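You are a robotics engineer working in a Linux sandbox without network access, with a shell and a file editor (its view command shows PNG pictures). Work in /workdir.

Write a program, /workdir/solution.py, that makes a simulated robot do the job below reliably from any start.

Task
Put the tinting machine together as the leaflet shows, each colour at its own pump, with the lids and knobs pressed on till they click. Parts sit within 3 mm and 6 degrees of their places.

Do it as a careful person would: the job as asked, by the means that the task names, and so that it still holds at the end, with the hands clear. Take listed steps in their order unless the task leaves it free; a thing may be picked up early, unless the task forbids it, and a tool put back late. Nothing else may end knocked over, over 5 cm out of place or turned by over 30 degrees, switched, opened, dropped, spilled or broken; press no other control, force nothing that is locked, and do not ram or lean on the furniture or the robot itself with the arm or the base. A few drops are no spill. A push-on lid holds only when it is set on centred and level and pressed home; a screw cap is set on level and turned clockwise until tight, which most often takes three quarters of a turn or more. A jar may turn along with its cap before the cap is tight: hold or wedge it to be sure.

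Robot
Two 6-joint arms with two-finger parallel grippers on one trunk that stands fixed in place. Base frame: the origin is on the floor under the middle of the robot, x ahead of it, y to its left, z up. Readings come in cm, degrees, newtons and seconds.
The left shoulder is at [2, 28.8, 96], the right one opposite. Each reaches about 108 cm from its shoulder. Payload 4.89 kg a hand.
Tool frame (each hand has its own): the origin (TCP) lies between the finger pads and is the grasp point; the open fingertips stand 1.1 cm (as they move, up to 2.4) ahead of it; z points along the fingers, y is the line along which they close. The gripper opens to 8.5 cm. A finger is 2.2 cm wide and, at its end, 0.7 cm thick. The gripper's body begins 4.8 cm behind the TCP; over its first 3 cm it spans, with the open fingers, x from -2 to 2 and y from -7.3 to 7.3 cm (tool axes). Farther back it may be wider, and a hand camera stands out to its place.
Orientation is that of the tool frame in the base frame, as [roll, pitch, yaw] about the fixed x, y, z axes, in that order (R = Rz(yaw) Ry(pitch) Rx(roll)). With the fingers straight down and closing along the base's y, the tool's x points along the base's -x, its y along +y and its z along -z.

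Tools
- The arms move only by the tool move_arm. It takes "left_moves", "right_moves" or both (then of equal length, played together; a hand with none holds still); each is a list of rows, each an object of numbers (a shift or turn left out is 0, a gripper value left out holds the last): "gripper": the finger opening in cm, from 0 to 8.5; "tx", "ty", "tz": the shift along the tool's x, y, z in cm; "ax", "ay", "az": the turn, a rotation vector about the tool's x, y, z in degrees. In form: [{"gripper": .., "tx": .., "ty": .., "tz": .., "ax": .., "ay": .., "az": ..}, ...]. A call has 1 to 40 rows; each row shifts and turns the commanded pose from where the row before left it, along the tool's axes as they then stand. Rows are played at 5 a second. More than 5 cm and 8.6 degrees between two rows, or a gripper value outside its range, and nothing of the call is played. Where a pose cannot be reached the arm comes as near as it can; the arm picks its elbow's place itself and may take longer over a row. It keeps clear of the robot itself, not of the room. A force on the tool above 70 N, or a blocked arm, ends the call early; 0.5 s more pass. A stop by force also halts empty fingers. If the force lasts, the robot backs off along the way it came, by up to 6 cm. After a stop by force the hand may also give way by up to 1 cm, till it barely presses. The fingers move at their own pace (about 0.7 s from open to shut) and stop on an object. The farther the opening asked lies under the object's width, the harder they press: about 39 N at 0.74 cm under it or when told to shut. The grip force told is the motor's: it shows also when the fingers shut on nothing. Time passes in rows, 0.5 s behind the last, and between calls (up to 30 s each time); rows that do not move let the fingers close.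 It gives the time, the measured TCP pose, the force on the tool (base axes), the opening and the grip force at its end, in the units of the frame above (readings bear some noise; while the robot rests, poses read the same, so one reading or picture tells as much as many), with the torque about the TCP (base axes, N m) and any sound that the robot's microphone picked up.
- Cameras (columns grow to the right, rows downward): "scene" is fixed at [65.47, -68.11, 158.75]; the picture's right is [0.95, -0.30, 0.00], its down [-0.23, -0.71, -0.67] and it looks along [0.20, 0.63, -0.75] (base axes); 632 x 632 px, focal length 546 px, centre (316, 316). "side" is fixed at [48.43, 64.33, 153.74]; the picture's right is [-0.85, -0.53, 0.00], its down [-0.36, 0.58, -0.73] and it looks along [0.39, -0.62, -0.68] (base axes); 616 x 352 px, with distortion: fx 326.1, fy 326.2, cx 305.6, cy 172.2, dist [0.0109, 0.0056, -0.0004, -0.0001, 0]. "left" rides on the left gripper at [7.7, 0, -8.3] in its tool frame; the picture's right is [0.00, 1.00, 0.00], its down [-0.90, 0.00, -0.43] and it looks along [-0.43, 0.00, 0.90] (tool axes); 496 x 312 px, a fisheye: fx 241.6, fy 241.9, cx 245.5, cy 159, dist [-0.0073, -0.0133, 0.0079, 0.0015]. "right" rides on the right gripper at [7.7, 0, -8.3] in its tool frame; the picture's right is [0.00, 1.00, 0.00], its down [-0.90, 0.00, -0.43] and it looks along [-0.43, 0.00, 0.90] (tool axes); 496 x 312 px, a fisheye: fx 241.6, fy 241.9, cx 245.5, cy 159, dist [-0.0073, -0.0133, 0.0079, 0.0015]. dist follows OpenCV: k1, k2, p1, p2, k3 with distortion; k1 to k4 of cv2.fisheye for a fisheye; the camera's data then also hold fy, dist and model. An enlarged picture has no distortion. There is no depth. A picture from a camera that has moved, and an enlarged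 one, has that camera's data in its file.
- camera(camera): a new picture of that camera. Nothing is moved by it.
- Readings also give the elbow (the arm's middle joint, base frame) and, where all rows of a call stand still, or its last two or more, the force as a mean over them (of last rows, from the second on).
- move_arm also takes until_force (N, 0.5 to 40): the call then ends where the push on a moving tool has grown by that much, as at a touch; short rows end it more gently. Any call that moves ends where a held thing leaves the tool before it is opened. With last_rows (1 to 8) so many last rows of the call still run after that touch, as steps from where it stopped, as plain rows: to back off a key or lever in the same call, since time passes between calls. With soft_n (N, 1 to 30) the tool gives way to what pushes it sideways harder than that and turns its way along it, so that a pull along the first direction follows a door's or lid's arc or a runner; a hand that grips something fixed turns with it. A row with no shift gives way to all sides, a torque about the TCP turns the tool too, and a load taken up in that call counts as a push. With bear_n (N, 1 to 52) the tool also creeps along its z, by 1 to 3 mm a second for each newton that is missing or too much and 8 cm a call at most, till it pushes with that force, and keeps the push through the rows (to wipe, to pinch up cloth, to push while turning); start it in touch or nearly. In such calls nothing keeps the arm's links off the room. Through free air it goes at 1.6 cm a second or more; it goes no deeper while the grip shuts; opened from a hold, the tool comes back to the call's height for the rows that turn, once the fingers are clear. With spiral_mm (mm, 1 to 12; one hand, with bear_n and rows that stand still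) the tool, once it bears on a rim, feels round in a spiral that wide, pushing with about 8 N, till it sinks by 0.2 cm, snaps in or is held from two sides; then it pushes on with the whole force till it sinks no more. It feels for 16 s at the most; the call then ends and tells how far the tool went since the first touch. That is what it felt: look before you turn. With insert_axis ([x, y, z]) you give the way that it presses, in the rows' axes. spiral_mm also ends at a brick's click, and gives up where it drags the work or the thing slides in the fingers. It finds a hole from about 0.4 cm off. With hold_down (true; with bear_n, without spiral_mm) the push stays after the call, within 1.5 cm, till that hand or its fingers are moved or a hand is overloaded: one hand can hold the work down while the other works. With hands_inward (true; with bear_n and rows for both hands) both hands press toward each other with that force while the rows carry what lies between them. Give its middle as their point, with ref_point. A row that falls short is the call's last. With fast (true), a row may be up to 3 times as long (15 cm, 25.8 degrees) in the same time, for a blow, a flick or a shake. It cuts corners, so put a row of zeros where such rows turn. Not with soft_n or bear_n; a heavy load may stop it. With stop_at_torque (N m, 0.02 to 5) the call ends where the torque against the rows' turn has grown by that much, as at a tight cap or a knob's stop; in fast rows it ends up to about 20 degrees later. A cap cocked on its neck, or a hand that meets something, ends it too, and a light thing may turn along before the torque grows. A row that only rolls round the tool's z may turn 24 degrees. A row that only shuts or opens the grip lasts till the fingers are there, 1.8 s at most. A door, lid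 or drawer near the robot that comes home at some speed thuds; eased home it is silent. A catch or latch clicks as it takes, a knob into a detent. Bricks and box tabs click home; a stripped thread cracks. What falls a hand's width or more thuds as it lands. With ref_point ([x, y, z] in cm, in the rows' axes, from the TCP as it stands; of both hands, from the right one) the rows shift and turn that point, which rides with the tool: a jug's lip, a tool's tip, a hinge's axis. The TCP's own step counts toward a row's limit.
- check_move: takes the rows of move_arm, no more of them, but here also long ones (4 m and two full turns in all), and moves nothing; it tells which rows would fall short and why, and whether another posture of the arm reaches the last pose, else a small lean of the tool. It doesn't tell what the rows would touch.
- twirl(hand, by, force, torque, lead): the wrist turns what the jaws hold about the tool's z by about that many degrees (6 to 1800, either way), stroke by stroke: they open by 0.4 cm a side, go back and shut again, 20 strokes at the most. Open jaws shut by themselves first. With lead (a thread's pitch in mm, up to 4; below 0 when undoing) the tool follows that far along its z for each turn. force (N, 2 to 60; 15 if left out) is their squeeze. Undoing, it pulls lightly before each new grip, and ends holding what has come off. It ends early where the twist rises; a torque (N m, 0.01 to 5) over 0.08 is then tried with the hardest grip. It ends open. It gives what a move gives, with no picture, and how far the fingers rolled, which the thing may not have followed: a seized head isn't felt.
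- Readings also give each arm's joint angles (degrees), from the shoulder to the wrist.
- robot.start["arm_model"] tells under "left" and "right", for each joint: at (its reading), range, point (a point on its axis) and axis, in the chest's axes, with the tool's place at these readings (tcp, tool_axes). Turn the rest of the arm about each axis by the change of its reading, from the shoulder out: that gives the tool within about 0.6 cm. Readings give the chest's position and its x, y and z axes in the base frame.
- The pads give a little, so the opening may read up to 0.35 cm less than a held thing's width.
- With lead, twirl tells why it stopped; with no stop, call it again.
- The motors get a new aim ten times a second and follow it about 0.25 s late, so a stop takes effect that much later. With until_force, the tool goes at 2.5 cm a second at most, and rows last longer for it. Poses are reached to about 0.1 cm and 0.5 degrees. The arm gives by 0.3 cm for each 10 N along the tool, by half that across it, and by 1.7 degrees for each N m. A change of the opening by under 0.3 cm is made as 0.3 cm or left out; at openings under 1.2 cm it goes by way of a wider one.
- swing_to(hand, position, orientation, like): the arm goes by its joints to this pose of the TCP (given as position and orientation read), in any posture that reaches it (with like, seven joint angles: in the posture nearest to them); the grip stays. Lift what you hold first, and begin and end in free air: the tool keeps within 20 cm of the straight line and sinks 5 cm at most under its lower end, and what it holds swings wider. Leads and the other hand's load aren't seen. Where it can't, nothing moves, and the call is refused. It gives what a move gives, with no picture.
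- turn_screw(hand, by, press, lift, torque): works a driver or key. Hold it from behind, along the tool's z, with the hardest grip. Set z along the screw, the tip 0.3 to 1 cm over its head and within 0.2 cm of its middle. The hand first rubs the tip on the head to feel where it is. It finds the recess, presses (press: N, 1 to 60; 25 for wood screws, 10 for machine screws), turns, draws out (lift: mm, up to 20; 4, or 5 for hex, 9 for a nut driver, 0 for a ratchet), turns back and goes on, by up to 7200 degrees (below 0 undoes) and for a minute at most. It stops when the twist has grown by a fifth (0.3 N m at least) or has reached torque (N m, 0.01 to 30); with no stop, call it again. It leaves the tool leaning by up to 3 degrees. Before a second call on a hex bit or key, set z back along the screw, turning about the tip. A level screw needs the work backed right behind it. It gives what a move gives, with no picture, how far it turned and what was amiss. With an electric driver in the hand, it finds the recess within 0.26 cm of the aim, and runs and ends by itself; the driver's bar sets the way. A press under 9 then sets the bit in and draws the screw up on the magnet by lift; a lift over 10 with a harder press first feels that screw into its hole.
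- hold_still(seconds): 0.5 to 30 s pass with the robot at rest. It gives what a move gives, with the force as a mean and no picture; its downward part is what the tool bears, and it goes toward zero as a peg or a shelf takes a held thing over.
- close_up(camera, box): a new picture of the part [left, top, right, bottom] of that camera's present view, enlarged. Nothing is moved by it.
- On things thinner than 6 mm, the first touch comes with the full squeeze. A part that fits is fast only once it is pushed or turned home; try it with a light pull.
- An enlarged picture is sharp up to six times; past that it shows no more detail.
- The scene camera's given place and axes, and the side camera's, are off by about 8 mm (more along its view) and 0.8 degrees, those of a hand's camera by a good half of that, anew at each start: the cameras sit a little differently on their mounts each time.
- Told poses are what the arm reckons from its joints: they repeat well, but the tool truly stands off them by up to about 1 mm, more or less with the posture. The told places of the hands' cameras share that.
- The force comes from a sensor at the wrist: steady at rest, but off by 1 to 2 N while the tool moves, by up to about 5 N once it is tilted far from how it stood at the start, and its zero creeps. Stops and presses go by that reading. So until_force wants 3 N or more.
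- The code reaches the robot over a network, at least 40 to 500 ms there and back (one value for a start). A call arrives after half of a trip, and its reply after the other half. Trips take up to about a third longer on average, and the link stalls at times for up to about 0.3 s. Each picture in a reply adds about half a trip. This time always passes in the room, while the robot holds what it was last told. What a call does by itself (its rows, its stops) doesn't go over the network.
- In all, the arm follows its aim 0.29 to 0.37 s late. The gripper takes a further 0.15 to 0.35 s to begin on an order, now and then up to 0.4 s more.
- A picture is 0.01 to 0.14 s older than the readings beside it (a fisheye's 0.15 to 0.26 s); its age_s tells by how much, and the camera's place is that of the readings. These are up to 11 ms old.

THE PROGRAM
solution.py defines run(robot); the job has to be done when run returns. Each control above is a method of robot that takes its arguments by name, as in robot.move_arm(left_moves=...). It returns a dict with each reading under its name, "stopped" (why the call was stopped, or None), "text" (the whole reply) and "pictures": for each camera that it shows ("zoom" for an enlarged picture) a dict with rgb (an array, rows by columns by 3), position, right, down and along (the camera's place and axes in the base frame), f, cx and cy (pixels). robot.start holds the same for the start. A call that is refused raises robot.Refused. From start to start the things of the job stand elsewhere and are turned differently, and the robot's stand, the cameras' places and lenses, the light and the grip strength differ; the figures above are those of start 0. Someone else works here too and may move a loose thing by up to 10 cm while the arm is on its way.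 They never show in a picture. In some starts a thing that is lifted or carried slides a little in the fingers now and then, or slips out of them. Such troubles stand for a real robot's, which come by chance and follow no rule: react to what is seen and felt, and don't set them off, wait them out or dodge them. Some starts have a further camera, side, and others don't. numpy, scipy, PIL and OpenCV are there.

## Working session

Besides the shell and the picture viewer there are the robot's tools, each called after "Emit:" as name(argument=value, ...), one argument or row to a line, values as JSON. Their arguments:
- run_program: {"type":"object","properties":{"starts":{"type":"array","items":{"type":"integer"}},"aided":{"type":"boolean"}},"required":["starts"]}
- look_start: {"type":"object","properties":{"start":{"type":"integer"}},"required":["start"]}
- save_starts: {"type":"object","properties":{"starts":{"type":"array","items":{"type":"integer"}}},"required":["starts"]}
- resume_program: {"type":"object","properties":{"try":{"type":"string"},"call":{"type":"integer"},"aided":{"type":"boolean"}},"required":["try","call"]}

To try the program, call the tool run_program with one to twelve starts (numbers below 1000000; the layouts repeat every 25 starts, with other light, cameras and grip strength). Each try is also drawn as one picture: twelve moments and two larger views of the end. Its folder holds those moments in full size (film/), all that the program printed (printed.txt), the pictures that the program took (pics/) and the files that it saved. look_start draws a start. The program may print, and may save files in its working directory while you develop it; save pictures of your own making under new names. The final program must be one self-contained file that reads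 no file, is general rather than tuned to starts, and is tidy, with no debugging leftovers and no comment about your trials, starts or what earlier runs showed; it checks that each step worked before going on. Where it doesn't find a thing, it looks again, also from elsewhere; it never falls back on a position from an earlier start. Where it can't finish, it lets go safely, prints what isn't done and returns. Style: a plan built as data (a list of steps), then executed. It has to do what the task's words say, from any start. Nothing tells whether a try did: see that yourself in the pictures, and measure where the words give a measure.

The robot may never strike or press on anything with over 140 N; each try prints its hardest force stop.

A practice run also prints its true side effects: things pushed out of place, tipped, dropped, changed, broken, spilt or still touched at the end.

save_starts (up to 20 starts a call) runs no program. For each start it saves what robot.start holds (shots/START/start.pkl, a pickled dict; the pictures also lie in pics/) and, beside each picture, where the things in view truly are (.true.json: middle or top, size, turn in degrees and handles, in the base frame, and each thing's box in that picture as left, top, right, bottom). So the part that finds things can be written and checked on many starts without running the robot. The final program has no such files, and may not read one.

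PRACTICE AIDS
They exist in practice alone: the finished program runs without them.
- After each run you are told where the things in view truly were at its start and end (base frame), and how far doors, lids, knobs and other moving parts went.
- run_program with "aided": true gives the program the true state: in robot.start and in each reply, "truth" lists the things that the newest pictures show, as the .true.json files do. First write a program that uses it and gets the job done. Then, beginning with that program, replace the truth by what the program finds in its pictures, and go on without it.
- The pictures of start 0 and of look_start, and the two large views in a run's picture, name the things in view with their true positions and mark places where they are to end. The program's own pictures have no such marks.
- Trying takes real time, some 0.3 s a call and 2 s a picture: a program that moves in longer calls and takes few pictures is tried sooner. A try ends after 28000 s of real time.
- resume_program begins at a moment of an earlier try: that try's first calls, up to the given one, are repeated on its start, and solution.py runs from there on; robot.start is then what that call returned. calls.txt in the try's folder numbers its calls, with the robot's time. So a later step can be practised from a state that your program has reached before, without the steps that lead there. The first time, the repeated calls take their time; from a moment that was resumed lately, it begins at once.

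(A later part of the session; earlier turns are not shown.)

```bash
cd /workdir; cat dev/p8_job.py; cat dev/trace.py
```

```text
# ------------------------------------------------------------------ the job

AROUND = np.array([[-14, -9, 17], [-3, 0, 19], [-14, 9, 17]])    # places to look at a thing from


class Job:
    def __init__(self, robot):
        self.hands = [Hand(robot, side) for side in SIDES]
        self.bench = Bench()
        self.planner = Planner(self.bench, self.hands)
        self.scans = 0

    # -------------------------------------------------------------- getting about

    def park(self, hand):
        """Draws a hand back to its own side, out of the other's way."""
        rest = frame(hand.chain.base * [1, 1.25, 1] + [34, 0, 20], leaning(0, 0))
        if gap(hand.pose, rest)[0] > 2:
            hand.play(self.bench.way(hand, rest, hand.width), rest=0)

    def travel(self, hand, goal, width=None):
        for other in self.hands:
            if other is not hand:
                self.park(other)
        if not hand.play(self.bench.way(hand, goal, hand.width if width is None else width), grip=width) or hand.lost():
            raise Trouble("the hand was stopped on its way, or lost its hold")

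    def look(self, hand, eye, target, half_angle=32, azimuth=0, lean=0):
        """Takes the empty hand's camera to a place, or as near as it gets, for a picture of the target."""
        for pose in hand.viewpoints(np.array(eye, float), target, azimuth, lean)[:200]:
            if self.bench.slack(hand, pose[None], 8.5)[0] > 1.0:
                self.travel(hand, pose, 8.5)
                return hand.picture(target, half_angle)
        raise Trouble("no place to look from")

    def nearest_hand(self, point):
        return min(self.hands, key=lambda hand: np.linalg.norm(hand.chain.base - point))

    # -------------------------------------------------------------- finding the things

    def find_machine(self):
        """Looks for the machine from high above, from one place after another."""
        machine, (low, high) = self.bench.machine, WORK_AREA
        x, z = (low[0] + high[0]) / 2, high[2] + 24
        for y in (-4, 18, -24):
            target = np.array([x, y, low[2] + 8])
            view = self.look(self.nearest_hand(target), [x - 15, y, z], target, 36)
            turns = turn(np.outer(np.arange(0, 360, 8), UP))
            _, pose = Volume([view], low, high, 1.0).search(machine.shape, turns, 12, 1)[0]
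            pose = fit(machine.shape, pose, [view], (1.2, 1, 0.8, 0.6, 0.4, 0.3, 0.2, 0.1), [3, 3, 3, 1, 1, 8])
            if likeness(machine.shape, pose, [view]).edges > 0.35:
                return frame(pose[:3, 3], axes_from(UP, pose[:3, 0]))
        raise Trouble("the machine was not found")

    def scan(self, hand):
        """Pictures of a hand's half of the bench, from other places each time."""
        middle = (self.bench.machine if self.bench.tray.pose is None else self.bench.tray).pose[:3, 3]
        side, stagger = np.sign(hand.chain.base[1]), self.scans * 3.7 % 10
        rows = zip(side * (np.arange(5, 56, 10) - stagger), itertools.cycle(((-14, 0), (-3, 7))))
        return [self.look(hand, middle + [eye, y, 32], middle + [aim, y, 1]) for y, (eye, aim) in rows]

    def survey(self):
        """Finds the machine, calibrates the cameras on it, and finds the tray and the parts."""
        bench, machine = self.bench, self.bench.machine
        machine.pose = self.find_machine()
        bench.floor = machine.pose[2, 3] + TALLEST
        centre, close, wide = apply(machine.pose, UP), [], []
        for hand in reversed(self.hands):
            side = np.sign(hand.chain.base[1])
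            close += [self.look(hand, centre + offset, centre, 34, azimuth, lean) for offset, azimuth, lean in (
                ([-4, 12 * side, 24], -60 * side, 5), ([-3, 3 * side, 25], 0, -10), ([-20, 0, 20], 0, 32),
                ([-7, -9 * side, 24], 45 * side, 10))]
            wide += self.scan(hand)
        calibrate([hand.camera for hand in self.hands], machine, close)
        if likeness(machine.shape, machine.pose, close).edges < 0.35:
            raise Trouble("the pictures of the machine do not agree")
        bench.read_colours(close)
        bench.find_tray(close + wide)
        bench.find_parts(close + wide, *bench.tray.pose[:2, 3] + PARTS_AREA)
        if any(part.pose is None for part in bench.parts):
            self.search_everywhere()
        bench.floor = bench.table

    def locate_machine(self):
        bench, machine = self.bench, self.bench.machine
        pose = self.find_machine()
        centre = apply(pose, UP)
        views = [self.look(self.nearest_hand(centre), centre + offset, centre, 34) for offset in AROUND * [1, 1, 1.5]]
        bench.move_machine(fit(machine.shape, pose, views, (0.8, 0.6) + COARSE, (2, 2, 1, 1, 1, 8)))
        machine.doubt = False

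    def search_everywhere(self):
        self.scans += 1
        views = [view for hand in self.hands for view in self.scan(hand)]
        self.bench.forget_absent(views)
        self.bench.find_parts(views, *self.bench.tray.pose[:2, 3] + PARTS_AREA, rise=ON_DECK)

    def search_near(self, point, radius):
        """Looks again at the parts within so many cm of a point."""
        bench, hand = self.bench, self.nearest_hand(point)
        target = np.r_[point[:2], max(point[2], bench.table + 2)]
        views = [self.look(hand, target + offset + 0.6 * radius * UP, target, min(13 + 1.5 * radius, 35))
                 for offset in AROUND]
        bench.forget_absent(views)
        bench.find_parts(views, point[:2] - radius - 5, point[:2] + radius + 5, rise=ON_DECK)

    def locate(self, part):
        """Looks for a part around the place where it was last, in ever wider circles."""
        part.forget()
        for radius in (3, 13) if part.last is not None else ():
            self.search_near(apply(part.last, part.shape.middle), radius)
            if part.pose is not None:
                break
        else:
            self.search_everywhere()
        if part.pose is None:
            raise Trouble(f"a {part.kind.name} was not found")

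    # -------------------------------------------------------------- measuring

    def sight_part(self, hand, part):
        """Corrects a part's pose by a last look before it is gripped. Returns how well it was seen."""
        view, others = hand.picture(part.middle, 26), self.bench.near(part.middle, 12, part, self.bench.tray)
        spread = LEVEL if self.bench.stands_on_tray(part) else (0.12, 0.12, 0.12, 1.5, 1.5, 3)
        pose = fit(part.shape, part.pose, [view], COARSE[1:], spread, others)
        like = likeness(part.shape, pose, [view], others)
        if like.edges > TRACED:
            part.pose = pose
        return like

    def sight_hold(self, hand, view):
        """Corrects how the part sits in the hand, where it may have slid or swung. Returns how well it was seen."""
        part, found = hand.holding, []
        axis = part.pose[:3, 2]
        pinch = apply(hand.pose, [0, 0, fingertip(hand.width) - 0.7])
        pivot = frame(part.pose[:3, 3] + axis * np.dot(pinch - part.pose[:3, 3], axis),
                      axes_from(axis, np.cross(hand.pose[:3, 1], axis)))
        for slide, swing in itertools.product((0, -0.6, 0.6, -1.3), (0, -9, 9, -20, 20)):
            start = pivot @ frame(slide * UP, turn([0, swing, 0]))
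            pose = fit(part.shape, start @ inverse(pivot) @ part.pose, [view], COARSE[2:], HELD, pivot=start)
            like = likeness(part.shape, pose, [view])
            found.append((like.evidence * (1.15 if slide == swing == 0 else 1), like, pose))
        _, like, pose = max(found, key=lambda row: row[0])
        if like.edges > TRACED:
            part.pose, hand.held = pose, inverse(hand.pose) @ pose
        return like

    def sight_seat(self, view, part, station):
        """The pose that a part has in its seat, as this picture shows the machine and the part's guide."""
        bench, machine = self.bench, self.bench.machine
        others = bench.near(machine.middle, 15, machine, bench.tray)
        pose = fit(machine.shape, machine.pose, [view], COARSE, (0.5, 0.5, 0.1, 0.15, 0.15, 2), others)
        if likeness(machine.shape, pose, [view], others).edges < TRACED:
            machine.doubt = True
            raise Trouble("the machine is not where it was")
        bench.move_machine(pose)
        seat, guide = part.kind.seat_pose(pose, station), bench.mounted(part.kind.guide, station)
        if guide:
            place = fit(guide.shape, shifted(guide.pose, UP * (pose[2, 3] - machine.pose[2, 3])), [view], FINE,
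                        (0.1, 0.1, 0.03, 0.3, 0.3, 4), bench.near(guide.middle, 15, guide, bench.tray))
            seat[:2, 3] = apply(place, guide.shape.height * UP)[:2]
        return seat

    def sight_mounted(self, part, views):
        """Whether pictures show a part in its seat."""
        others = self.bench.near(part.middle, 15, part, self.bench.tray)
        pose = fit(part.shape, part.pose, views, COARSE[1:], (0.12, 0.12, 0.5, 2, 2, 10), others)
        offset = pose[:3, 3] - part.pose[:3, 3]
        return likeness(part.shape, pose, views, others), offset, angle_between(pose[:3, 2], UP)

    # -------------------------------------------------------------- handling

    def choose(self, kind):
        """The next move toward mounting a part of this kind, for a part whose pose is sure."""
        bench = self.bench
        for _ in range(8):
            loose = [part for part in bench.parts if part.kind is kind and part.station is None]
            wanted = [(part, station) for part in loose for station, colour in zip(STATIONS, bench.colours)
                      if part.pose is not None and part.colour in ("", colour) and not bench.mounted(kind.name, station)]
            unsure = next((part for part in loose if part.pose is None or part.doubt), None)
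            if unsure is None:
                return self.planner.next_move(wanted)
            self.locate(unsure)
        raise Trouble(f"no clear sight of a {kind.name}")

    def pick(self, move):
        hand, part = move.hand, move.part
        grasp = inverse(part.pose) @ move.pick
        self.travel(hand, backed(move.pick, HOVER), move.width + PLAY)
        part.doubt = True
        if self.sight_part(hand, part).edges < TRACED:
            raise Trouble("the part is not where it was")
        goal = part.pose @ grasp
        hand.settle(backed(goal, HOVER))
        if not (hand.feel(backed(goal, 1), 6, 0.5) and hand.feel(goal, 6)):
            if gap(hand.pose, goal)[0] > 0.4:
                raise Trouble("something is in the fingers' way")
            hand.slide(backed(hand.pose, 0.12))
        hand.take(part, move.width)
        self.lift(hand)

    def lift(self, hand):
        """Raises the held part straight up till it is clear of everything."""
        rises = np.arange(2, 11.0)
        points = apply(hand.holding.pose, hand.holding.shape.skin) + rises[:, None, None] * UP
        clear = self.bench.room(points, hand.holding).min(1) > 0.3
        hand.feel(shifted(hand.pose, rises[np.argmax(clear)] * UP), 25, 0.5)

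    def line_up(self, hand, station, tool):
        """Holds the part over its seat and looks at both. Returns the tool's pose that seats it."""
        part = hand.holding
        rise = part.kind.entry + ABOVE
        for _ in range(3):
            seat = part.kind.seat_pose(self.bench.machine.pose, station)
            self.travel(hand, shifted(hand.tool_for(seat, tool), rise * UP))
            view = hand.picture(seat[:3, 3] + (rise - 0.5) * UP, 36)
            if self.sight_hold(hand, view).edges < TRACED:
                raise Trouble("the part is not seen in the hand")
            seat = self.sight_seat(view, part, station)
            tool = hand.tool_for(seat, tool)
            if self.bench.slack(hand, np.array([tool, shifted(tool, rise * UP)]), hand.width, part).min() < -0.35:
                tool = self.planner.leave(hand, [seat], rise)[1]
            elif gap(hand.pose, tool)[1] < 6:
                return tool
        raise Trouble("the part keeps moving in the hand")

    def thread(self, hand, tool, search):
        """Lowers the held part toward its seat, feeling round for the way in if asked. Returns how far it falls short."""
        entry = hand.holding.kind.entry
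        hand.slide(shifted(tool, (entry + ABOVE) * UP), 1.0)
        hand.slide(shifted(tool, (entry + 0.5) * UP), 1.0)
        hand.settle(shifted(tool, (entry + 0.5) * UP))
        entered = hand.feel(shifted(tool, max(entry - 1.3, 0.4) * UP), 5)
        if not entered and search:
            hand.play(np.empty((0, 4, 4)), bear_n=9, spiral_mm=4, insert_axis=(-hand.pose[2, :3]).tolist())
            tool, entered = shifted(hand.pose, (tool[2, 3] - hand.pose[2, 3]) * UP), True
        if entered and hand.feel(shifted(tool, 0.4 * UP), 10, 0.4):
            hand.feel(shifted(tool, -0.35 * UP), 6)
        return hand.pose[2, 3] - tool[2, 3]

    def insert(self, move):
        hand, part, tool = move.hand, move.part, move.drop
        hand.sounds.clear()
        for attempt in range(4):
            tool = self.line_up(hand, move.station, tool)
            if self.thread(hand, tool, search=attempt > 0) < part.kind.short or "snap" in str(hand.sounds):
                break
            hand.feel(shifted(hand.pose, (tool[2, 3] + part.kind.entry + ABOVE - hand.pose[2, 3]) * UP), 25, 0.5)
        else:
            raise Trouble("the part does not go in")
        hand.let_go()
        seat = part.kind.seat_pose(self.bench.machine.pose, move.station)
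        part.pose, part.station = frame(seat[:3, 3], axes_from(seat[:3, 2], part.pose[:3, 0])), move.station
        part.clicked = "snap" in str(hand.sounds)
        hand.slide(backed(hand.pose, HOVER), 1.0)

    def set_down(self, hand, goal, tool):
        part, tool = hand.holding, hand.tool_for(goal, tool)
        self.travel(hand, shifted(tool, 2.5 * UP))
        hand.feel(shifted(tool, -0.8 * UP), 4)
        hand.let_go()
        part.doubt = True
        hand.slide(backed(hand.pose, HOVER), 1.0)

    def press(self, hand, part):
        """Presses a part home with the fingertips, until it clicks."""
        for force in (36, 50):
            cost, tool = self.planner.pressing(hand, part)
            if np.isinf(cost):
                raise Trouble("no room to press")
            self.travel(hand, shifted(tool, 2.5 * UP), part.kind.press[1])
            hand.sounds.clear()
            hand.settle(shifted(tool, 1.0 * UP))
            hand.feel(shifted(tool, -0.4 * UP), 4)
            give = unit(-UP - tool[:3, 2] * tool[2, 2])
            if force <= 40:
                hand.feel(shifted(hand.pose, 1.6 * give), force)
            else:
                hand.play(np.empty((0, 4, 4)), rest=10, bear_n=force)
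            part.clicked = "snap" in str(hand.sounds)
            hand.slide(shifted(tool, 3 * UP), 1.0)
            if part.clicked:
                hand.slide(backed(tool, HOVER), 1.0, grip=6)
                return
        raise Trouble("it does not click")

    def check(self, hand, part):
        """Makes sure that a mounted part is in its seat, with a second look if the first leaves doubt."""
        views = [hand.picture(part.middle, 30)]
        for offset in (None, [-14, 9, 15], [-12, -9, 17]):
            if offset:
                views = views[1:] + [self.look(hand, part.middle + offset, part.middle, 20)]
            like, offset, tilt = self.sight_mounted(part, views)
            if like.edges > TRACED and np.linalg.norm(offset) < 0.35 and tilt < 5:
                part.done = True
                return
        part.station, part.doubt = None, True
        raise Trouble("it is not in its seat")

    def mount(self, kind, count):
        """Goes on until so many parts of a kind are mounted."""
        parts = [part for part in self.bench.parts if part.kind is kind]
        for _ in range(6):
            if sum(part.done for part in parts) >= count:
                return
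            if self.bench.machine.doubt:
                self.locate_machine()
            part = next((part for part in parts if part.station is not None and not part.done), None)
            hand = part and self.nearest_hand(part.middle)
            if part is None:
                move = self.choose(kind)
                hand, part = move.hand, move.part
                self.pick(move)
                if move.station is None:
                    self.set_down(hand, move.goal, move.drop)
                    continue
                self.insert(move)
            if kind.press and not part.clicked:
                self.press(hand, part)
            self.check(hand, part)
        raise Trouble("no grip was found that mounts it")

    def free_hands(self):
        """After a trouble: sets down what is held, or looks for what was lost, and backs away."""
        for hand in self.hands:
            hand.play(np.empty((0, 4, 4)))
            part = hand.holding
            if hand.lost():
                hand.holding, part.doubt = None, True
                part.pose = shifted(part.pose, (self.bench.table + 3 - part.middle[2]) * UP)
            elif part:
                self.lift(hand)
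                self.set_down(hand, *self.planner.leave(hand, self.planner.rest_poses(part, hand)))
            if self.bench.slack(hand, hand.pose[None], hand.width)[0] < 1:
                hand.feel(backed(hand.pose, 4), 25, 0.5)

    def withdraw(self):
        for hand in self.hands:
            self.park(hand)


@dataclass
class Step:
    name: str
    action: object
    arguments: tuple = ()
    attempts: int = 6


PLAN = ([Step("survey the bench", Job.survey, attempts=3)]
        + [Step(f"mount {kind.name} {count} of 3", Job.mount, (kind, count)) for kind in KINDS for count in (1, 2, 3)]
        + [Step("take the hands away", Job.withdraw, attempts=2)])


def attempt(job, step, refused):
    """Carries out a step, freeing the hands and trying again after a trouble. Returns whether it is done."""
    for count in range(step.attempts):
        try:
            if count:
                job.free_hands()
            step.action(job, *step.arguments)
            return True
        except (Trouble, refused) as trouble:
            print(f"{step.name}: {trouble}")
    return False


def run(robot):
    job = Job(robot)
    for index, step in enumerate(PLAN):
        if not attempt(job, step, robot.Refused):
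            attempt(job, Step("let go", Job.free_hands, attempts=2), robot.Refused)
            attempt(job, PLAN[-1], robot.Refused)
            print("Not done:", "; ".join(step.name for step in PLAN[index:]))
            return


# ---- dev tracing
import pickle,time,traceback,resource
np.set_printoptions(precision=2,suppress=True,linewidth=200)
LOG=[]; TXT=open('trace.txt','w'); JOB=[]; T0=time.time(); CLOCK=[0]; TRUTH=[None]; LAST=[None]
def say(*a): print(f'{CLOCK[0]:6.1f}',*a,file=TXT,flush=True)
def nm(p): return f'{p.colour} {p.kind.name}'.strip()
def err(p,pose=None):
    pose=p.pose if pose is None else pose
    if not TRUTH[0] or pose is None: return ''
    k=p.kind.name; c=apply(pose,p.shape.middle); tr=[x for x in TRUTH[0] if k in x['name'] and p.colour in x['name'] and not(k=='canister' and 'lid' in x['name'])]
    if not tr: return 'not in truth'
    x=min(tr,key=lambda x:np.linalg.norm(c-x['centre'])); return f"err {c-x['centre']} tilt {angle_between(pose[:3,2],UP):.1f}/{x['tilt']}"
def lk(l): return f'e{l.edges:.2f} p{l.paint:.2f} ev{l.evidence:.0f}'
class Spy:
    def __init__(s,r): s.r=r
    def __getattr__(s,n):
        f=getattr(s.r,n)
        if n in('start','Refused'): return f
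        def g(**k):
            rep=f(**k); LAST[0]=rep; CLOCK[0]=rep.get('clock',CLOCK[0])
            if n=='close_up': TRUTH[0]=rep.get('truth')
            if rep.get('stopped') or rep.get('heard'):
                h='left' if 'left_moves' in k else 'right'
                say('      ',n,{a:b for a,b in k.items() if 'moves' not in a},'STOP',str(rep.get('stopped'))[:70],'heard',rep.get('heard'),'F',rep.get(h+'_contact_force'),'at',rep.get(h+'_position'))
            return rep
        return g
_pic=Hand.picture
def _p(self,target,half):
    v=_pic(self,target,half); b=JOB[0].bench; v.n=len(LOG)
    LOG.append(dict(rgb=cv2.imencode('.png',v.rgb)[1],f=v.f,cx=v.centre[0]+.5,cy=v.centre[1]+.5,cam=self.side,tool=self.pose.copy(),width=self.width,tag=traceback.extract_stack()[-2].name,truth=TRUTH[0],
        things=[None if t.pose is None else t.pose.copy() for t in [b.machine,b.tray]+b.parts],stations=[p.station for p in b.parts],holding=self.holding and b.parts.index(self.holding),campose=self.camera.pose,white=self.camera.white)); return v
Hand.picture=_p
def wrap(cls,name,before=None,after=None):
    f=getattr(cls,name)
    def g(self,*a,**k):
        m=before(self,*a,**k) if before else None
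        r=f(self,*a,**k)
        if after: after(self,r,m,*a,**k)
        return r
    setattr(cls,name,g)
wrap(Job,'__init__',after=lambda s,r,m,*a:JOB.append(s))
wrap(Job,'survey',after=lambda s,r,m:say('survey M',s.bench.machine.pose[:3,3],'missing',[nm(p) for p in s.bench.parts if p.pose is None],'doubt',sum(p.doubt for p in s.bench.parts)))
wrap(Job,'locate',before=lambda s,p:say('  locate',nm(p),p.pose is not None and p.middle),after=lambda s,r,m,p:say('   located',p.middle,err(p),'pic',len(LOG)-1))
wrap(Job,'search_everywhere',before=lambda s:say('  SEARCH EVERYWHERE',[nm(p) for p in s.bench.parts if p.pose is None]))
def _pick(s,m):
    h=inverse(m.pick)@m.part.pose
    say('pick',nm(m.part),m.part.middle.round(1),f't{angle_between(m.part.pose[:3,2],UP):.0f}',m.hand.side,f'cost {m.cost:.1f} w{m.width} th{np.degrees(np.arctan2(-h[0,2],-h[2,2])):.0f} lean{angle_between(m.pick[:3,2],-UP):.0f} station',m.station)
wrap(Job,'pick',before=_pick)
wrap(Job,'sight_part',before=lambda s,h,p:p.middle,after=lambda s,r,m,h,p:say('   hover',lk(r),'moved',p.middle-m,err(p),'pic',len(LOG)-1))
wrap(Hand,'take',after=lambda s,r,m,p,w:say('   width',s.width,'F',s.force))
wrap(Job,'sight_hold',before=lambda s,h,v:h.holding.pose.copy(),after=lambda s,r,m,h,v:say('   hold',lk(r),'foot moved',h.holding.pose[:3,3]-m[:3,3],f'swung {angle_between(m[:3,2],h.holding.pose[:3,2]):.1f}',err(h.holding),'pic',v.n))
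wrap(Job,'sight_seat',before=lambda s,v,p,x:p.kind.seat_pose(s.bench.machine.pose,x),after=lambda s,r,m,v,p,x:say('   seat moved',r[:3,3]-m[:3,3],'Me %.2f'%likeness(s.bench.machine.shape,s.bench.machine.pose,[v],s.bench.near(s.bench.machine.middle,15,s.bench.machine,s.bench.tray)).edges))
wrap(Job,'thread',after=lambda s,r,m,h,t,**k:say(f'   short {r:.2f}',k,'F',h.force,'lateral',(h.pose[:2,3]-t[:2,3])))
wrap(Job,'press',after=lambda s,r,m,h,p:say('   pressed'))
wrap(Job,'set_down',after=lambda s,r,m,h,g,t:say('   set down',g[:3,3],f't{angle_between(g[:3,2],UP):.0f}'))
wrap(Job,'sight_mounted',after=lambda s,r,m,p,vs:say('   mounted',lk(r[0]),'off',r[1],f'tilt {r[2]:.1f}',err(p),'pic',len(LOG)-1))
_run=run; _print=print; TROUBLES=[]
def print(*a,**k):
    if k: _print(*a,**k)
    else: say('TROUBLE',*a); TROUBLES.append(a)
def run(robot):
    try: _run(Spy(robot))
    except Exception: say(traceback.format_exc()); _print('CRASH',traceback.format_exc()[-300:])
    finally:
        pickle.dump(LOG,open('log.pkl','wb')); _print('done',sum(p.done for p in JOB[0].bench.parts),'troubles',len(TROUBLES),'pics',len(LOG),f'real {time.time()-T0:.0f}s cpu {time.process_time():.0f}s mem {resource.getrusage(0).ru_maxrss//1024}')
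```

View /tmp/a.png

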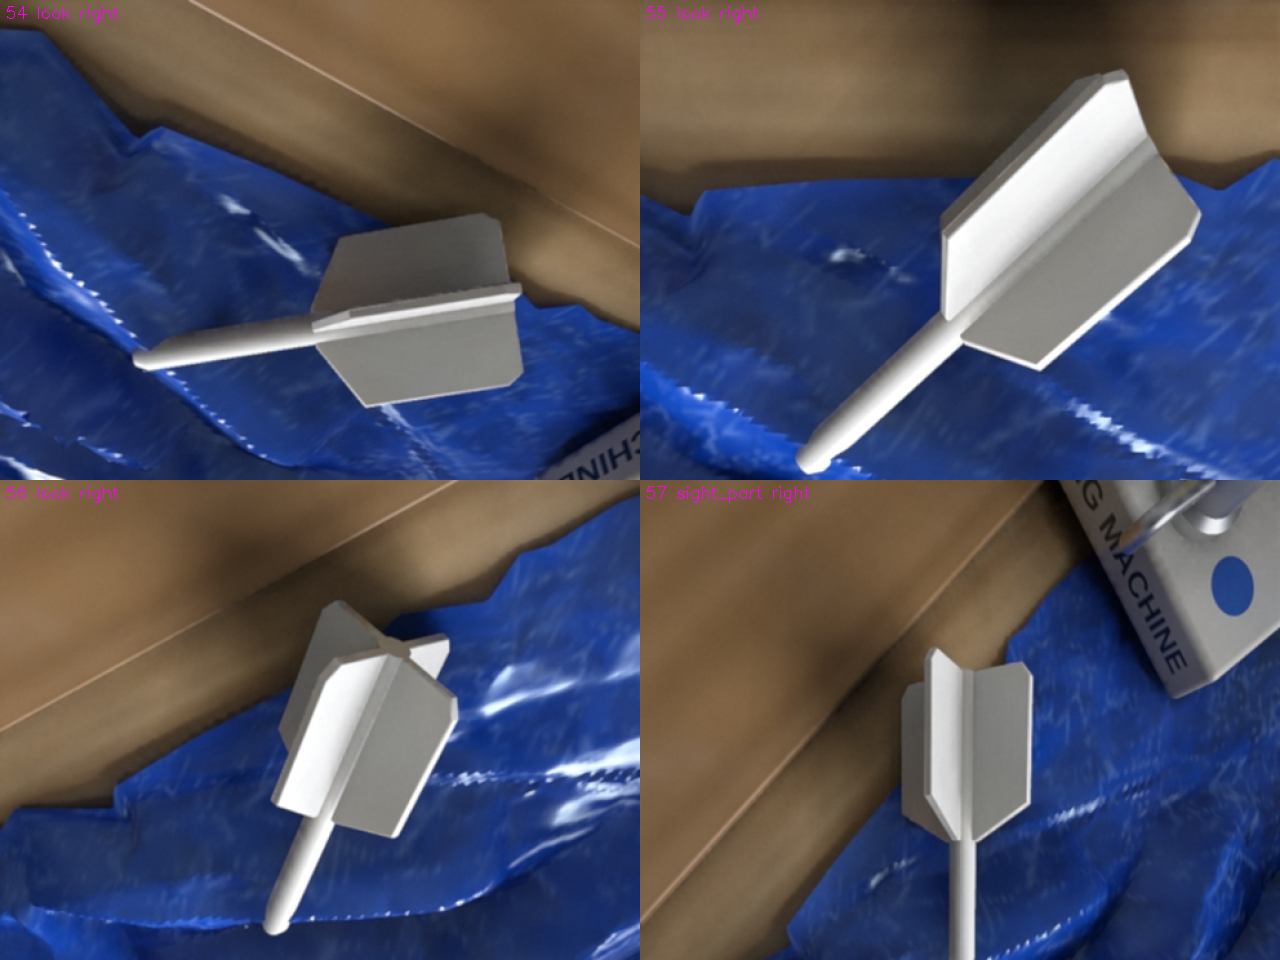

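View /tmp/show.png

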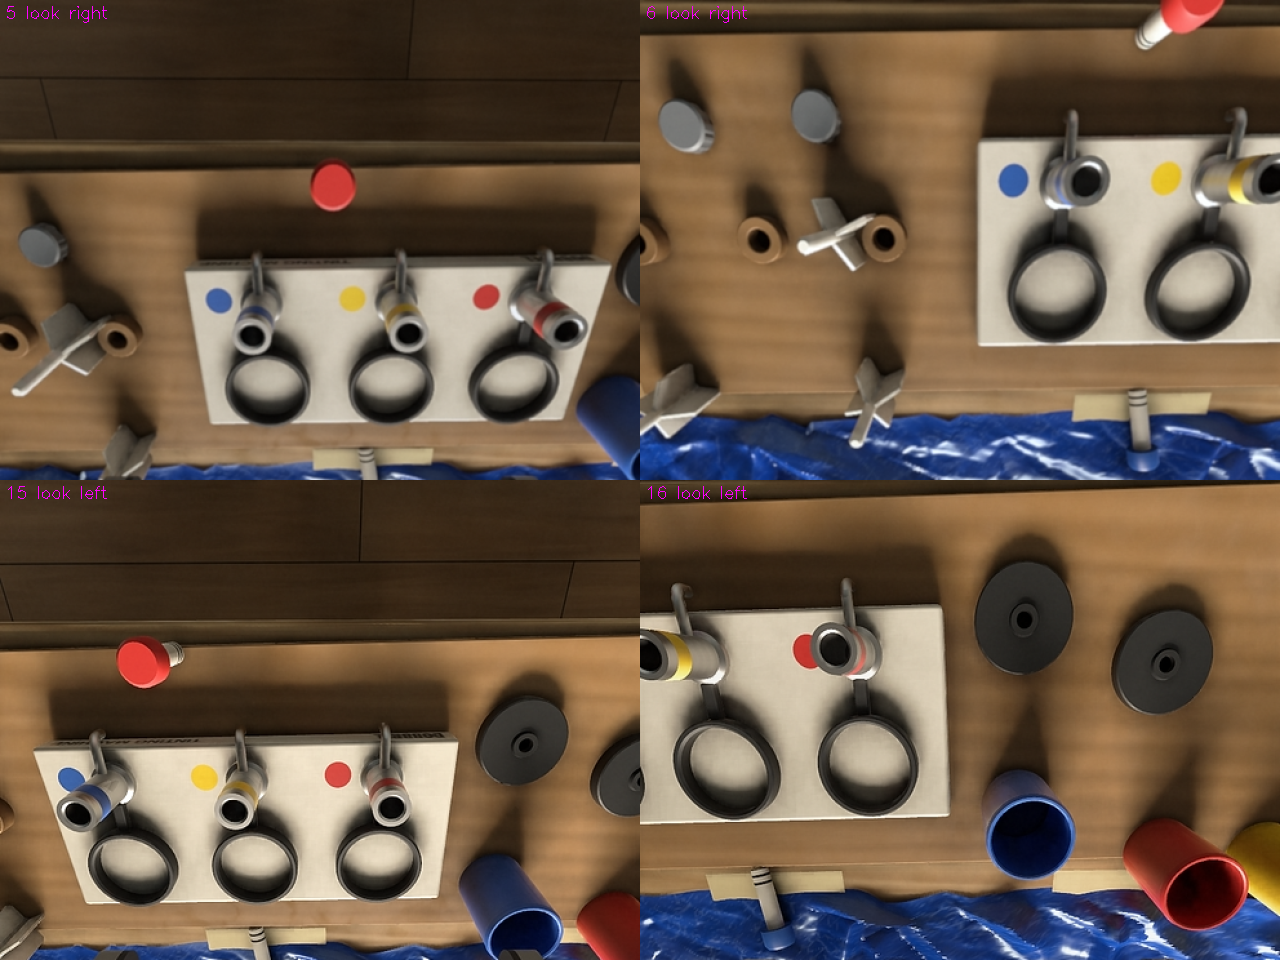

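```bash
cd /workdir; cat dev/off.py dev/t8.py dev/show.py dev/tr.sh dev/sub.py; cat dev/t29.py
```

```text
import sys,pickle,json,time,glob
for f in ('p1_math','p2_shapes','p3_view','p4_arm','p5_find','p6_bench'): exec(compile(open(f'dev/{f}.py').read(),f,'exec'))
sys.path.insert(0,'.'); from tab import truth; from lm import sheet
np.set_printoptions(precision=2,suppress=True,linewidth=200)
def overlay(v,items,up=1):
    im=cv2.resize(v.rgb,None,fx=up,fy=up,interpolation=cv2.INTER_CUBIC)
    for shape,pose in items:
        l=shape.lines(apply(inverse(pose),v.pose[:3,3])); p=apply(pose,l.points); ok=v.shows(p)
        for q,s in zip(v.project(p[ok]),l.strong[ok]):
            q=(q+.5)*up-.5; cv2.circle(im,(int(q[0]*16),int(q[1]*16)),10,(0,255,0) if s else (255,0,255),-1,cv2.LINE_AA,4)
    return im
def load(run):
    L=pickle.load(open(run+'/log.pkl','rb')); cams={h:Camera() for h in SIDES}; views=[]
    for l in L:
        v=View(l,l['tool'],l['width'],cams[l['cam']]); v.side=l['cam']; v.tag=l['tag']; views.append(v)
    return views,cams
def true_machine(s):
    t=[t for t in truth(s%25) if 'machine' in t['name']][0]; R=turn([0,0,t['yaw']]); return frame(np.array(t['centre'])+R@[0,.6,-4.1],R)
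import os
def survey_run(s): return [r for r in sorted(glob.glob('runs/0[01]*_start*')) if r[5:8] in('006','007','010','011','012') and int(r.split('start')[1])%25==s%25][-1]
def calibrated(s):
    run=survey_run(s); views,cams=load(run); b=Bench(); M=b.machine; f=f'dev/worlds/cal{s%25}.pkl'
    if os.path.exists(f):
        d=pickle.load(open(f,'rb')); M.pose=d['M']; b.tray.pose=d['tray']; b.table=M.pose[2,3]-TRAY_THICKNESS
        for h in SIDES: cams[h].pose,cams[h].white=d[h]
        b.colours=list(COLOURS); M.shape=machine_shape(b.colours)
    else:
        T=true_machine(s)
        M.pose=shifted(T,[.4,-.4,0]); calibrate([cams[h] for h in SIDES],M,[v for v in views if v.tag=='machine'])
        b.read_colours(views); b.find_tray(views)
        pickle.dump(dict(M=M.pose,tray=b.tray.pose,**{h:(cams[h].pose,cams[h].white) for h in SIDES}),open(f,'wb'))
    b.floor=b.table
    return b,views
def replay(run):
    L=pickle.load(open(run+'/log.pkl','rb')); cams={h:Camera() for h in SIDES}; views=[]
    for l in L: l['rgb']=l['rgb'] if l['rgb'].ndim==3 else cv2.imdecode(l['rgb'],1)
    for l in L: cams[l['cam']].pose,cams[l['cam']].white=l['campose'],l['white']
    for l in L:
        v=View(l,l['tool'],l['width'],cams[l['cam']]); v.side=l['cam']; v.tag=l['tag']; v.l=l; views.append(v)
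    return views
def bench_at(v):
    b=Bench(); l=v.l; b.colours=list(COLOURS); b.machine.shape=machine_shape(b.colours)
    for t,p in zip([b.machine,b.tray]+b.parts,l['things']): t.pose=None if p is None else p.copy()
    for p,s in zip(b.parts,l['stations']): p.station=s
    if b.machine.pose is not None: b.table=b.floor=(b.machine if b.tray.pose is None else b.tray).pose[2,3]-TRAY_THICKNESS
    return b
def world_of(a):
    """a: layout number (old survey logs) or run name -> bench with machine and tray only, survey views, start"""
    if '_' not in a: return (*calibrated(int(a)),int(a))
    V=replay('runs/'+a); b=bench_at(V[21])
    for p in b.parts: p.pose=None; p.station=None
    return b,V[1:21],int(a.split('start')[1])
exec(compile(open('dev/p7_plan.py').read(),'p7_plan','exec'))
class FakeRobot:
    def __init__(s,n): s.start=pickle.load(open(f'shots/{n%25}/start.pkl','rb'))
def hands_of(n): r=FakeRobot(n); return [Hand(r,h) for h in SIDES]
exec(open('dev/off.py').read())
def world(s):
    b,views,s=world_of(s); M=b.machine; t1=time.time(); m=b.tray.pose[:3,3]
    b.find_parts(views,m[:2]+[-17,-56],m[:2]+[29,54]); out=[]
    TT=truth(s%25)
    for p in b.parts:
        k=p.kind.name
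        if p.pose is None: out.append(f'MISSING {p.colour} {k}'); continue
        tr=[x for x in TT if k in x['name'] and p.colour in x['name'] and not(k=='canister' and 'lid' in x['name'])]
        x=min(tr,key=lambda x:np.linalg.norm(p.middle-x['centre'])); d=np.linalg.norm(p.middle-x['centre']); dt=angle_between(p.pose[:3,2],UP)-x['tilt']
        if d>.3 or abs(dt)>4: out.append(f"{p.colour} {k} t{x['tilt']} d{d:.2f} dt{dt:.0f} {'?' if p.doubt else ''}"+(str(p.middle) if d>2 else ''))
    print(s,f'{time.time()-t1:.0f}s doubts',sum(p.doubt for p in b.parts),' | '.join(out),flush=True)
    pickle.dump(dict(machine=M.pose,tray=b.tray.pose,parts=[p.pose for p in b.parts]),open(f'dev/worlds/{s%25}.pkl','wb'))
for s in sys.argv[1:]: world(s)
# show.py run pic... [o]  -> /tmp/show.png
exec(open('dev/off.py').read())
run=sys.argv[1] if '/' in sys.argv[1] else 'runs/'+sys.argv[1]; V=replay(run); ims=[]; ov='o' in sys.argv
for a in sys.argv[2:]:
    if a=='o': continue
    v=V[int(a)]; b=bench_at(v)
    im=overlay(v,[(t.shape,t.pose) for t in b.things(b.tray)]) if ov else v.rgb.copy()
    im=cv2.resize(im,(640,int(640*im.shape[0]/im.shape[1])),interpolation=cv2.INTER_AREA); im=cv2.copyMakeBorder(im,0,max(0,480-im.shape[0]),0,0,cv2.BORDER_CONSTANT)[:480]
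    cv2.putText(im,f'{a} {v.tag} {v.side}',(5,18),0,.55,(255,0,255),1); ims.append(im)
n=min(len(ims),2 if len(ims)<5 else 3)
while len(ims)%n: ims.append(np.zeros_like(ims[0]))
cv2.imwrite('/tmp/show.png',np.vstack([np.hstack(ims[i:i+n]) for i in range(0,len(ims),n)])[...,::-1])
#!/bin/bash
# tr.sh run from_clock [to_clock]
awk -v a=${2:-0} -v b=${3:-99999} '$1+0>=a && $1+0<=b || $1+0==0' runs/$1/trace.txt | sed -e 's/stopped in row//; s/(\(left\|right\) hand): the force on the tool changed by as mu[ch]*//; s/move_arm //; s/until_force/uf/; s/heard None //' -e 's/  */ /g' -e 's/\[ /[/g' | cut -c1-${W:-170}
def sub(f,a,b,n=1):
    f='/workdir/dev/'+f+'.py'; s=open(f).read(); assert s.count(a)>=1,(f,a); open(f,'w').write(s.replace(a,b) if n==0 else s.replace(a,b,n))
exec(open('dev/off.py').read())
V=replay('runs/016_start126'); v=V[92]; b=bench_at(v); H=hands_of(101); h=H[1]; h.pose=v.tool; h.width=v.l['width']
g=V[93].tool; P=b.way(h,g,4); print(h.width,h.pose)
pts=hand_points(4.0)[0]; stack=[p for p in b.parts if p.station==9 and p.kind is not PLUNGER]
for p in P:
    q,ok=h.chain.joints(p); d=np.min([t.distance(apply(p,pts)) for t in stack],0); c,r=h.chain.balls(q)
    print(p[:3,3],q.round(),ok,b.slack(h,p[None],4),round(d.min(),1),pts[d.argmin()],np.min([t.distance(c)-r for t in stack]).round(1))
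```

```bash
cd /workdir; grep -n "pick lid" runs/016_start114/trace.txt | head; a=$(grep "pick lid" runs/016_start114/trace.txt | head -1 | awk '{print $1}'); b=$(grep "pick red plunger\|pick blue plunger\|pick yellow plunger" runs/016_start114/trace.txt | head -1 | awk '{print $1}'); W=200 dev/tr.sh 016_start114 $a $b | grep -v "hover\|width\|seat moved" | head -60; ls runs/016_start114
```

```text
59: 391.8 pick lid [72.  31.1 81.5] t14 left cost 3.7 w5.88 th10 lean24 station -9.0
69: 441.3 pick lid [76.8 10.9 81.7] t0 right cost 3.5 w5.88 th0 lean0 station 9.0
79: 497.7 pick lid [72.7 21.3 81.7] t0 right cost 4.0 w5.88 th10 lean10 station 0.0
 391.8 located [72.68 21.32 81.69] err [-0.02 0.02 0.09] tilt 0.0/0 pic 56
 391.8 pick lid [72. 31.1 81.5] t14 left cost 3.7 w5.88 th10 lean24 station -9.0
 412.7 hold e0.41 p0.65 ev29 foot moved [0.04 -0.03 -0.01] swung 1.6 err [0.14 0.03 -0.01] tilt 1.6/1 pic 58
 424.1 {'uf': 6} STOP 7 F [-1.7, -0.7, 1.1] at [84.61, 1.24, 92.83]
 424.1 short 0.10 {'search': False} F [-1.7 -0.7 1.1] lateral [0.05 -0.02]
 434.2 {'uf': 4} STOP 10 heard snap F [-1.6, -0.8, 0.3] at [85.08, 0.99, 94.39]
 441.3 pressed
 441.3 mounted e0.49 p0.71 ev38 off [0.06 0.04 0.13] tilt 0.9 err [0.05 0.03 -0.14] tilt 0.1/0 pic 59
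 441.3 pick lid [76.8 10.9 81.7] t0 right cost 3.5 w5.88 th0 lean0 station 9.0
 469.1 hold e0.48 p0.87 ev39 foot moved [0.07 0.06 -0.01] swung 1.5 err [0.11 0.06 0.04] tilt 1.4/1 pic 61
 480.4 {'uf': 6} STOP 7 F [0.1, 0.7, 1.3] at [84.73, -17.13, 92.74]
 480.4 short 0.09 {'search': False} F [0.1 0.7 1.3] lateral [-0. 0.01]
 490.4 {'uf': 4} STOP 10 heard snap F [0.5, 0.2, 1.7] at [85.48, -16.88, 94.21]
 497.7 pressed
 497.7 mounted e0.65 p1.00 ev58 off [0.03 -0.06 0.15] tilt 0.6 err [0. 0.11 -0.15] tilt 0.1/0 pic 62
 497.7 pick lid [72.7 21.3 81.7] t0 right cost 4.0 w5.88 th10 lean10 station 0.0
 516.9 hold e0.52 p0.87 ev40 foot moved [0.05 0.08 -0.01] swung 1.0 err [0.1 -0.01 -0.02] tilt 1.0/1 pic 64
 532.3 short 0.00 {'search': False} F [1.4 -0.2 5.8] lateral [-0.01 -0.01]
 534.2 {} STOP None heard snap F [0.4, -0.1, 0.5] at [84.44, -8.19, 92.9]
 536.5 mounted e0.66 p1.00 ev55 off [-0.04 -0.02 0.14] tilt 0.5 err [0.09 -0. -0.14] tilt 0.1/0 pic 65
 536.5 locate knob [70.95 -19.53 81.85]
 543.9 located [71.04 -19.56 81.86] err [0.04 0.04 0.06] tilt 0.0/0 pic 68
 543.9 pick knob [71. -19.6 81.9] t0 right cost 2.0 w2.6 th10 lean10 station -9.0
 569.8 hold e0.67 p0.99 ev24 foot moved [-0.02 0.05 0.08] swung 0.3 err [-0.04 0.05 0.1 ] tilt 0.3/1 pic 70
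 579.4 {'uf': 6} STOP 7 F [0.7, -0.1, 2.1] at [84.12, 0.5, 95.53]
 579.4 short 0.15 {'search': False} F [0.7 -0.1 2.1] lateral [0.04 -0.01]
 589.1 {'uf': 4} STOP 11 F [0.8, -0.8, 2.5] at [84.89, 1.04, 97.14]
 592.4 {'uf': 36} STOP None heard snap F [-0.8, -0.8, 23.8] at [85.07, 1.11, 96.95]
 596.4 pressed
 596.4 mounted e0.68 p1.00 ev29 off [-0.01 0.01 0.22] tilt 0.8 err [-0.12 -0.02 0.04] tilt 0.1/0 pic 71
 596.4 pick knob [74.9 -27.9 81.9] t0 right cost 1.4 w2.6 th10 lean10 station 0.0
 617.2 hold e0.63 p0.96 ev22 foot moved [0.03 0.05 0.1 ] swung 1.4 err [-0.01 0.01 0.13] tilt 1.5/1 pic 73
 628.1 {'uf': 6} STOP 7 F [0.3, -0.3, 2.6] at [84.42, -8.17, 95.81]
 628.1 short 0.17 {'search': False} F [0.3 -0.3 2.6] lateral [0.04 -0. ]
 638.1 {'uf': 4} STOP 11 F [0.6, -0.2, 2.4] at [85.42, -7.76, 97.06]
 641.5 {'uf': 36} STOP None heard snap F [-1.5, -1.2, 24.7] at [85.55, -7.69, 96.88]
 645.5 pressed
 645.5 mounted e0.52 p1.00 ev22 off [-0.02 0.03 0.02] tilt 0.8 err [-0.01 0.03 0.04] tilt 0.1/0 pic 74
 645.5 pick knob [79.1 -41.4 81.9] t0 right cost 1.0 w2.6 th-0 lean0 station 9.0
 664.0 hold e0.55 p1.00 ev19 foot moved [-0.03 0.03 0.08] swung 0.8 err [0. 0.04 0.06] tilt 0.9/0 pic 76
 676.1 {'uf': 6} STOP 6 F [0.1, 0.5, 2.2] at [84.88, -17.12, 95.7]
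 676.1 short 0.14 {'search': False} F [0.1 0.5 2.2] lateral [-0.01 -0.03]
 688.7 {'uf': 4} STOP 11 F [0.5, 0.2, 2.3] at [85.49, -16.85, 97.08]
 692.0 {'uf': 36} STOP None heard snap F [-0.8, -0.2, 24.8] at [85.69, -16.82, 96.88]
 696.0 pressed
 696.0 mounted e0.61 p1.00 ev25 off [-0.03 -0.05 0.21] tilt 1.1 err [0.01 0.12 0.03] tilt 0.1/0 pic 77
 696.0 locate red plunger [105.23 -19.1 81.65]
 702.3 located [105.25 -19. 81.49] err [0.05 -0. -0.01] tilt 84.0/84 pic 80
 702.3 locate yellow plunger [94.33 -33.05 83.35]
 710.4 located [94.26 -33.01 83.34] err [-0.04 -0.01 0.04] tilt 0.0/0 pic 83
 710.4 pick yellow plunger [94.3 -33. 83.3] t0 right cost 2.4 w2.38 th10 lean10 station 0.0
calls.txt
film
film.png
log.pkl
pics
printed.txt
solution.py
trace.txt
```

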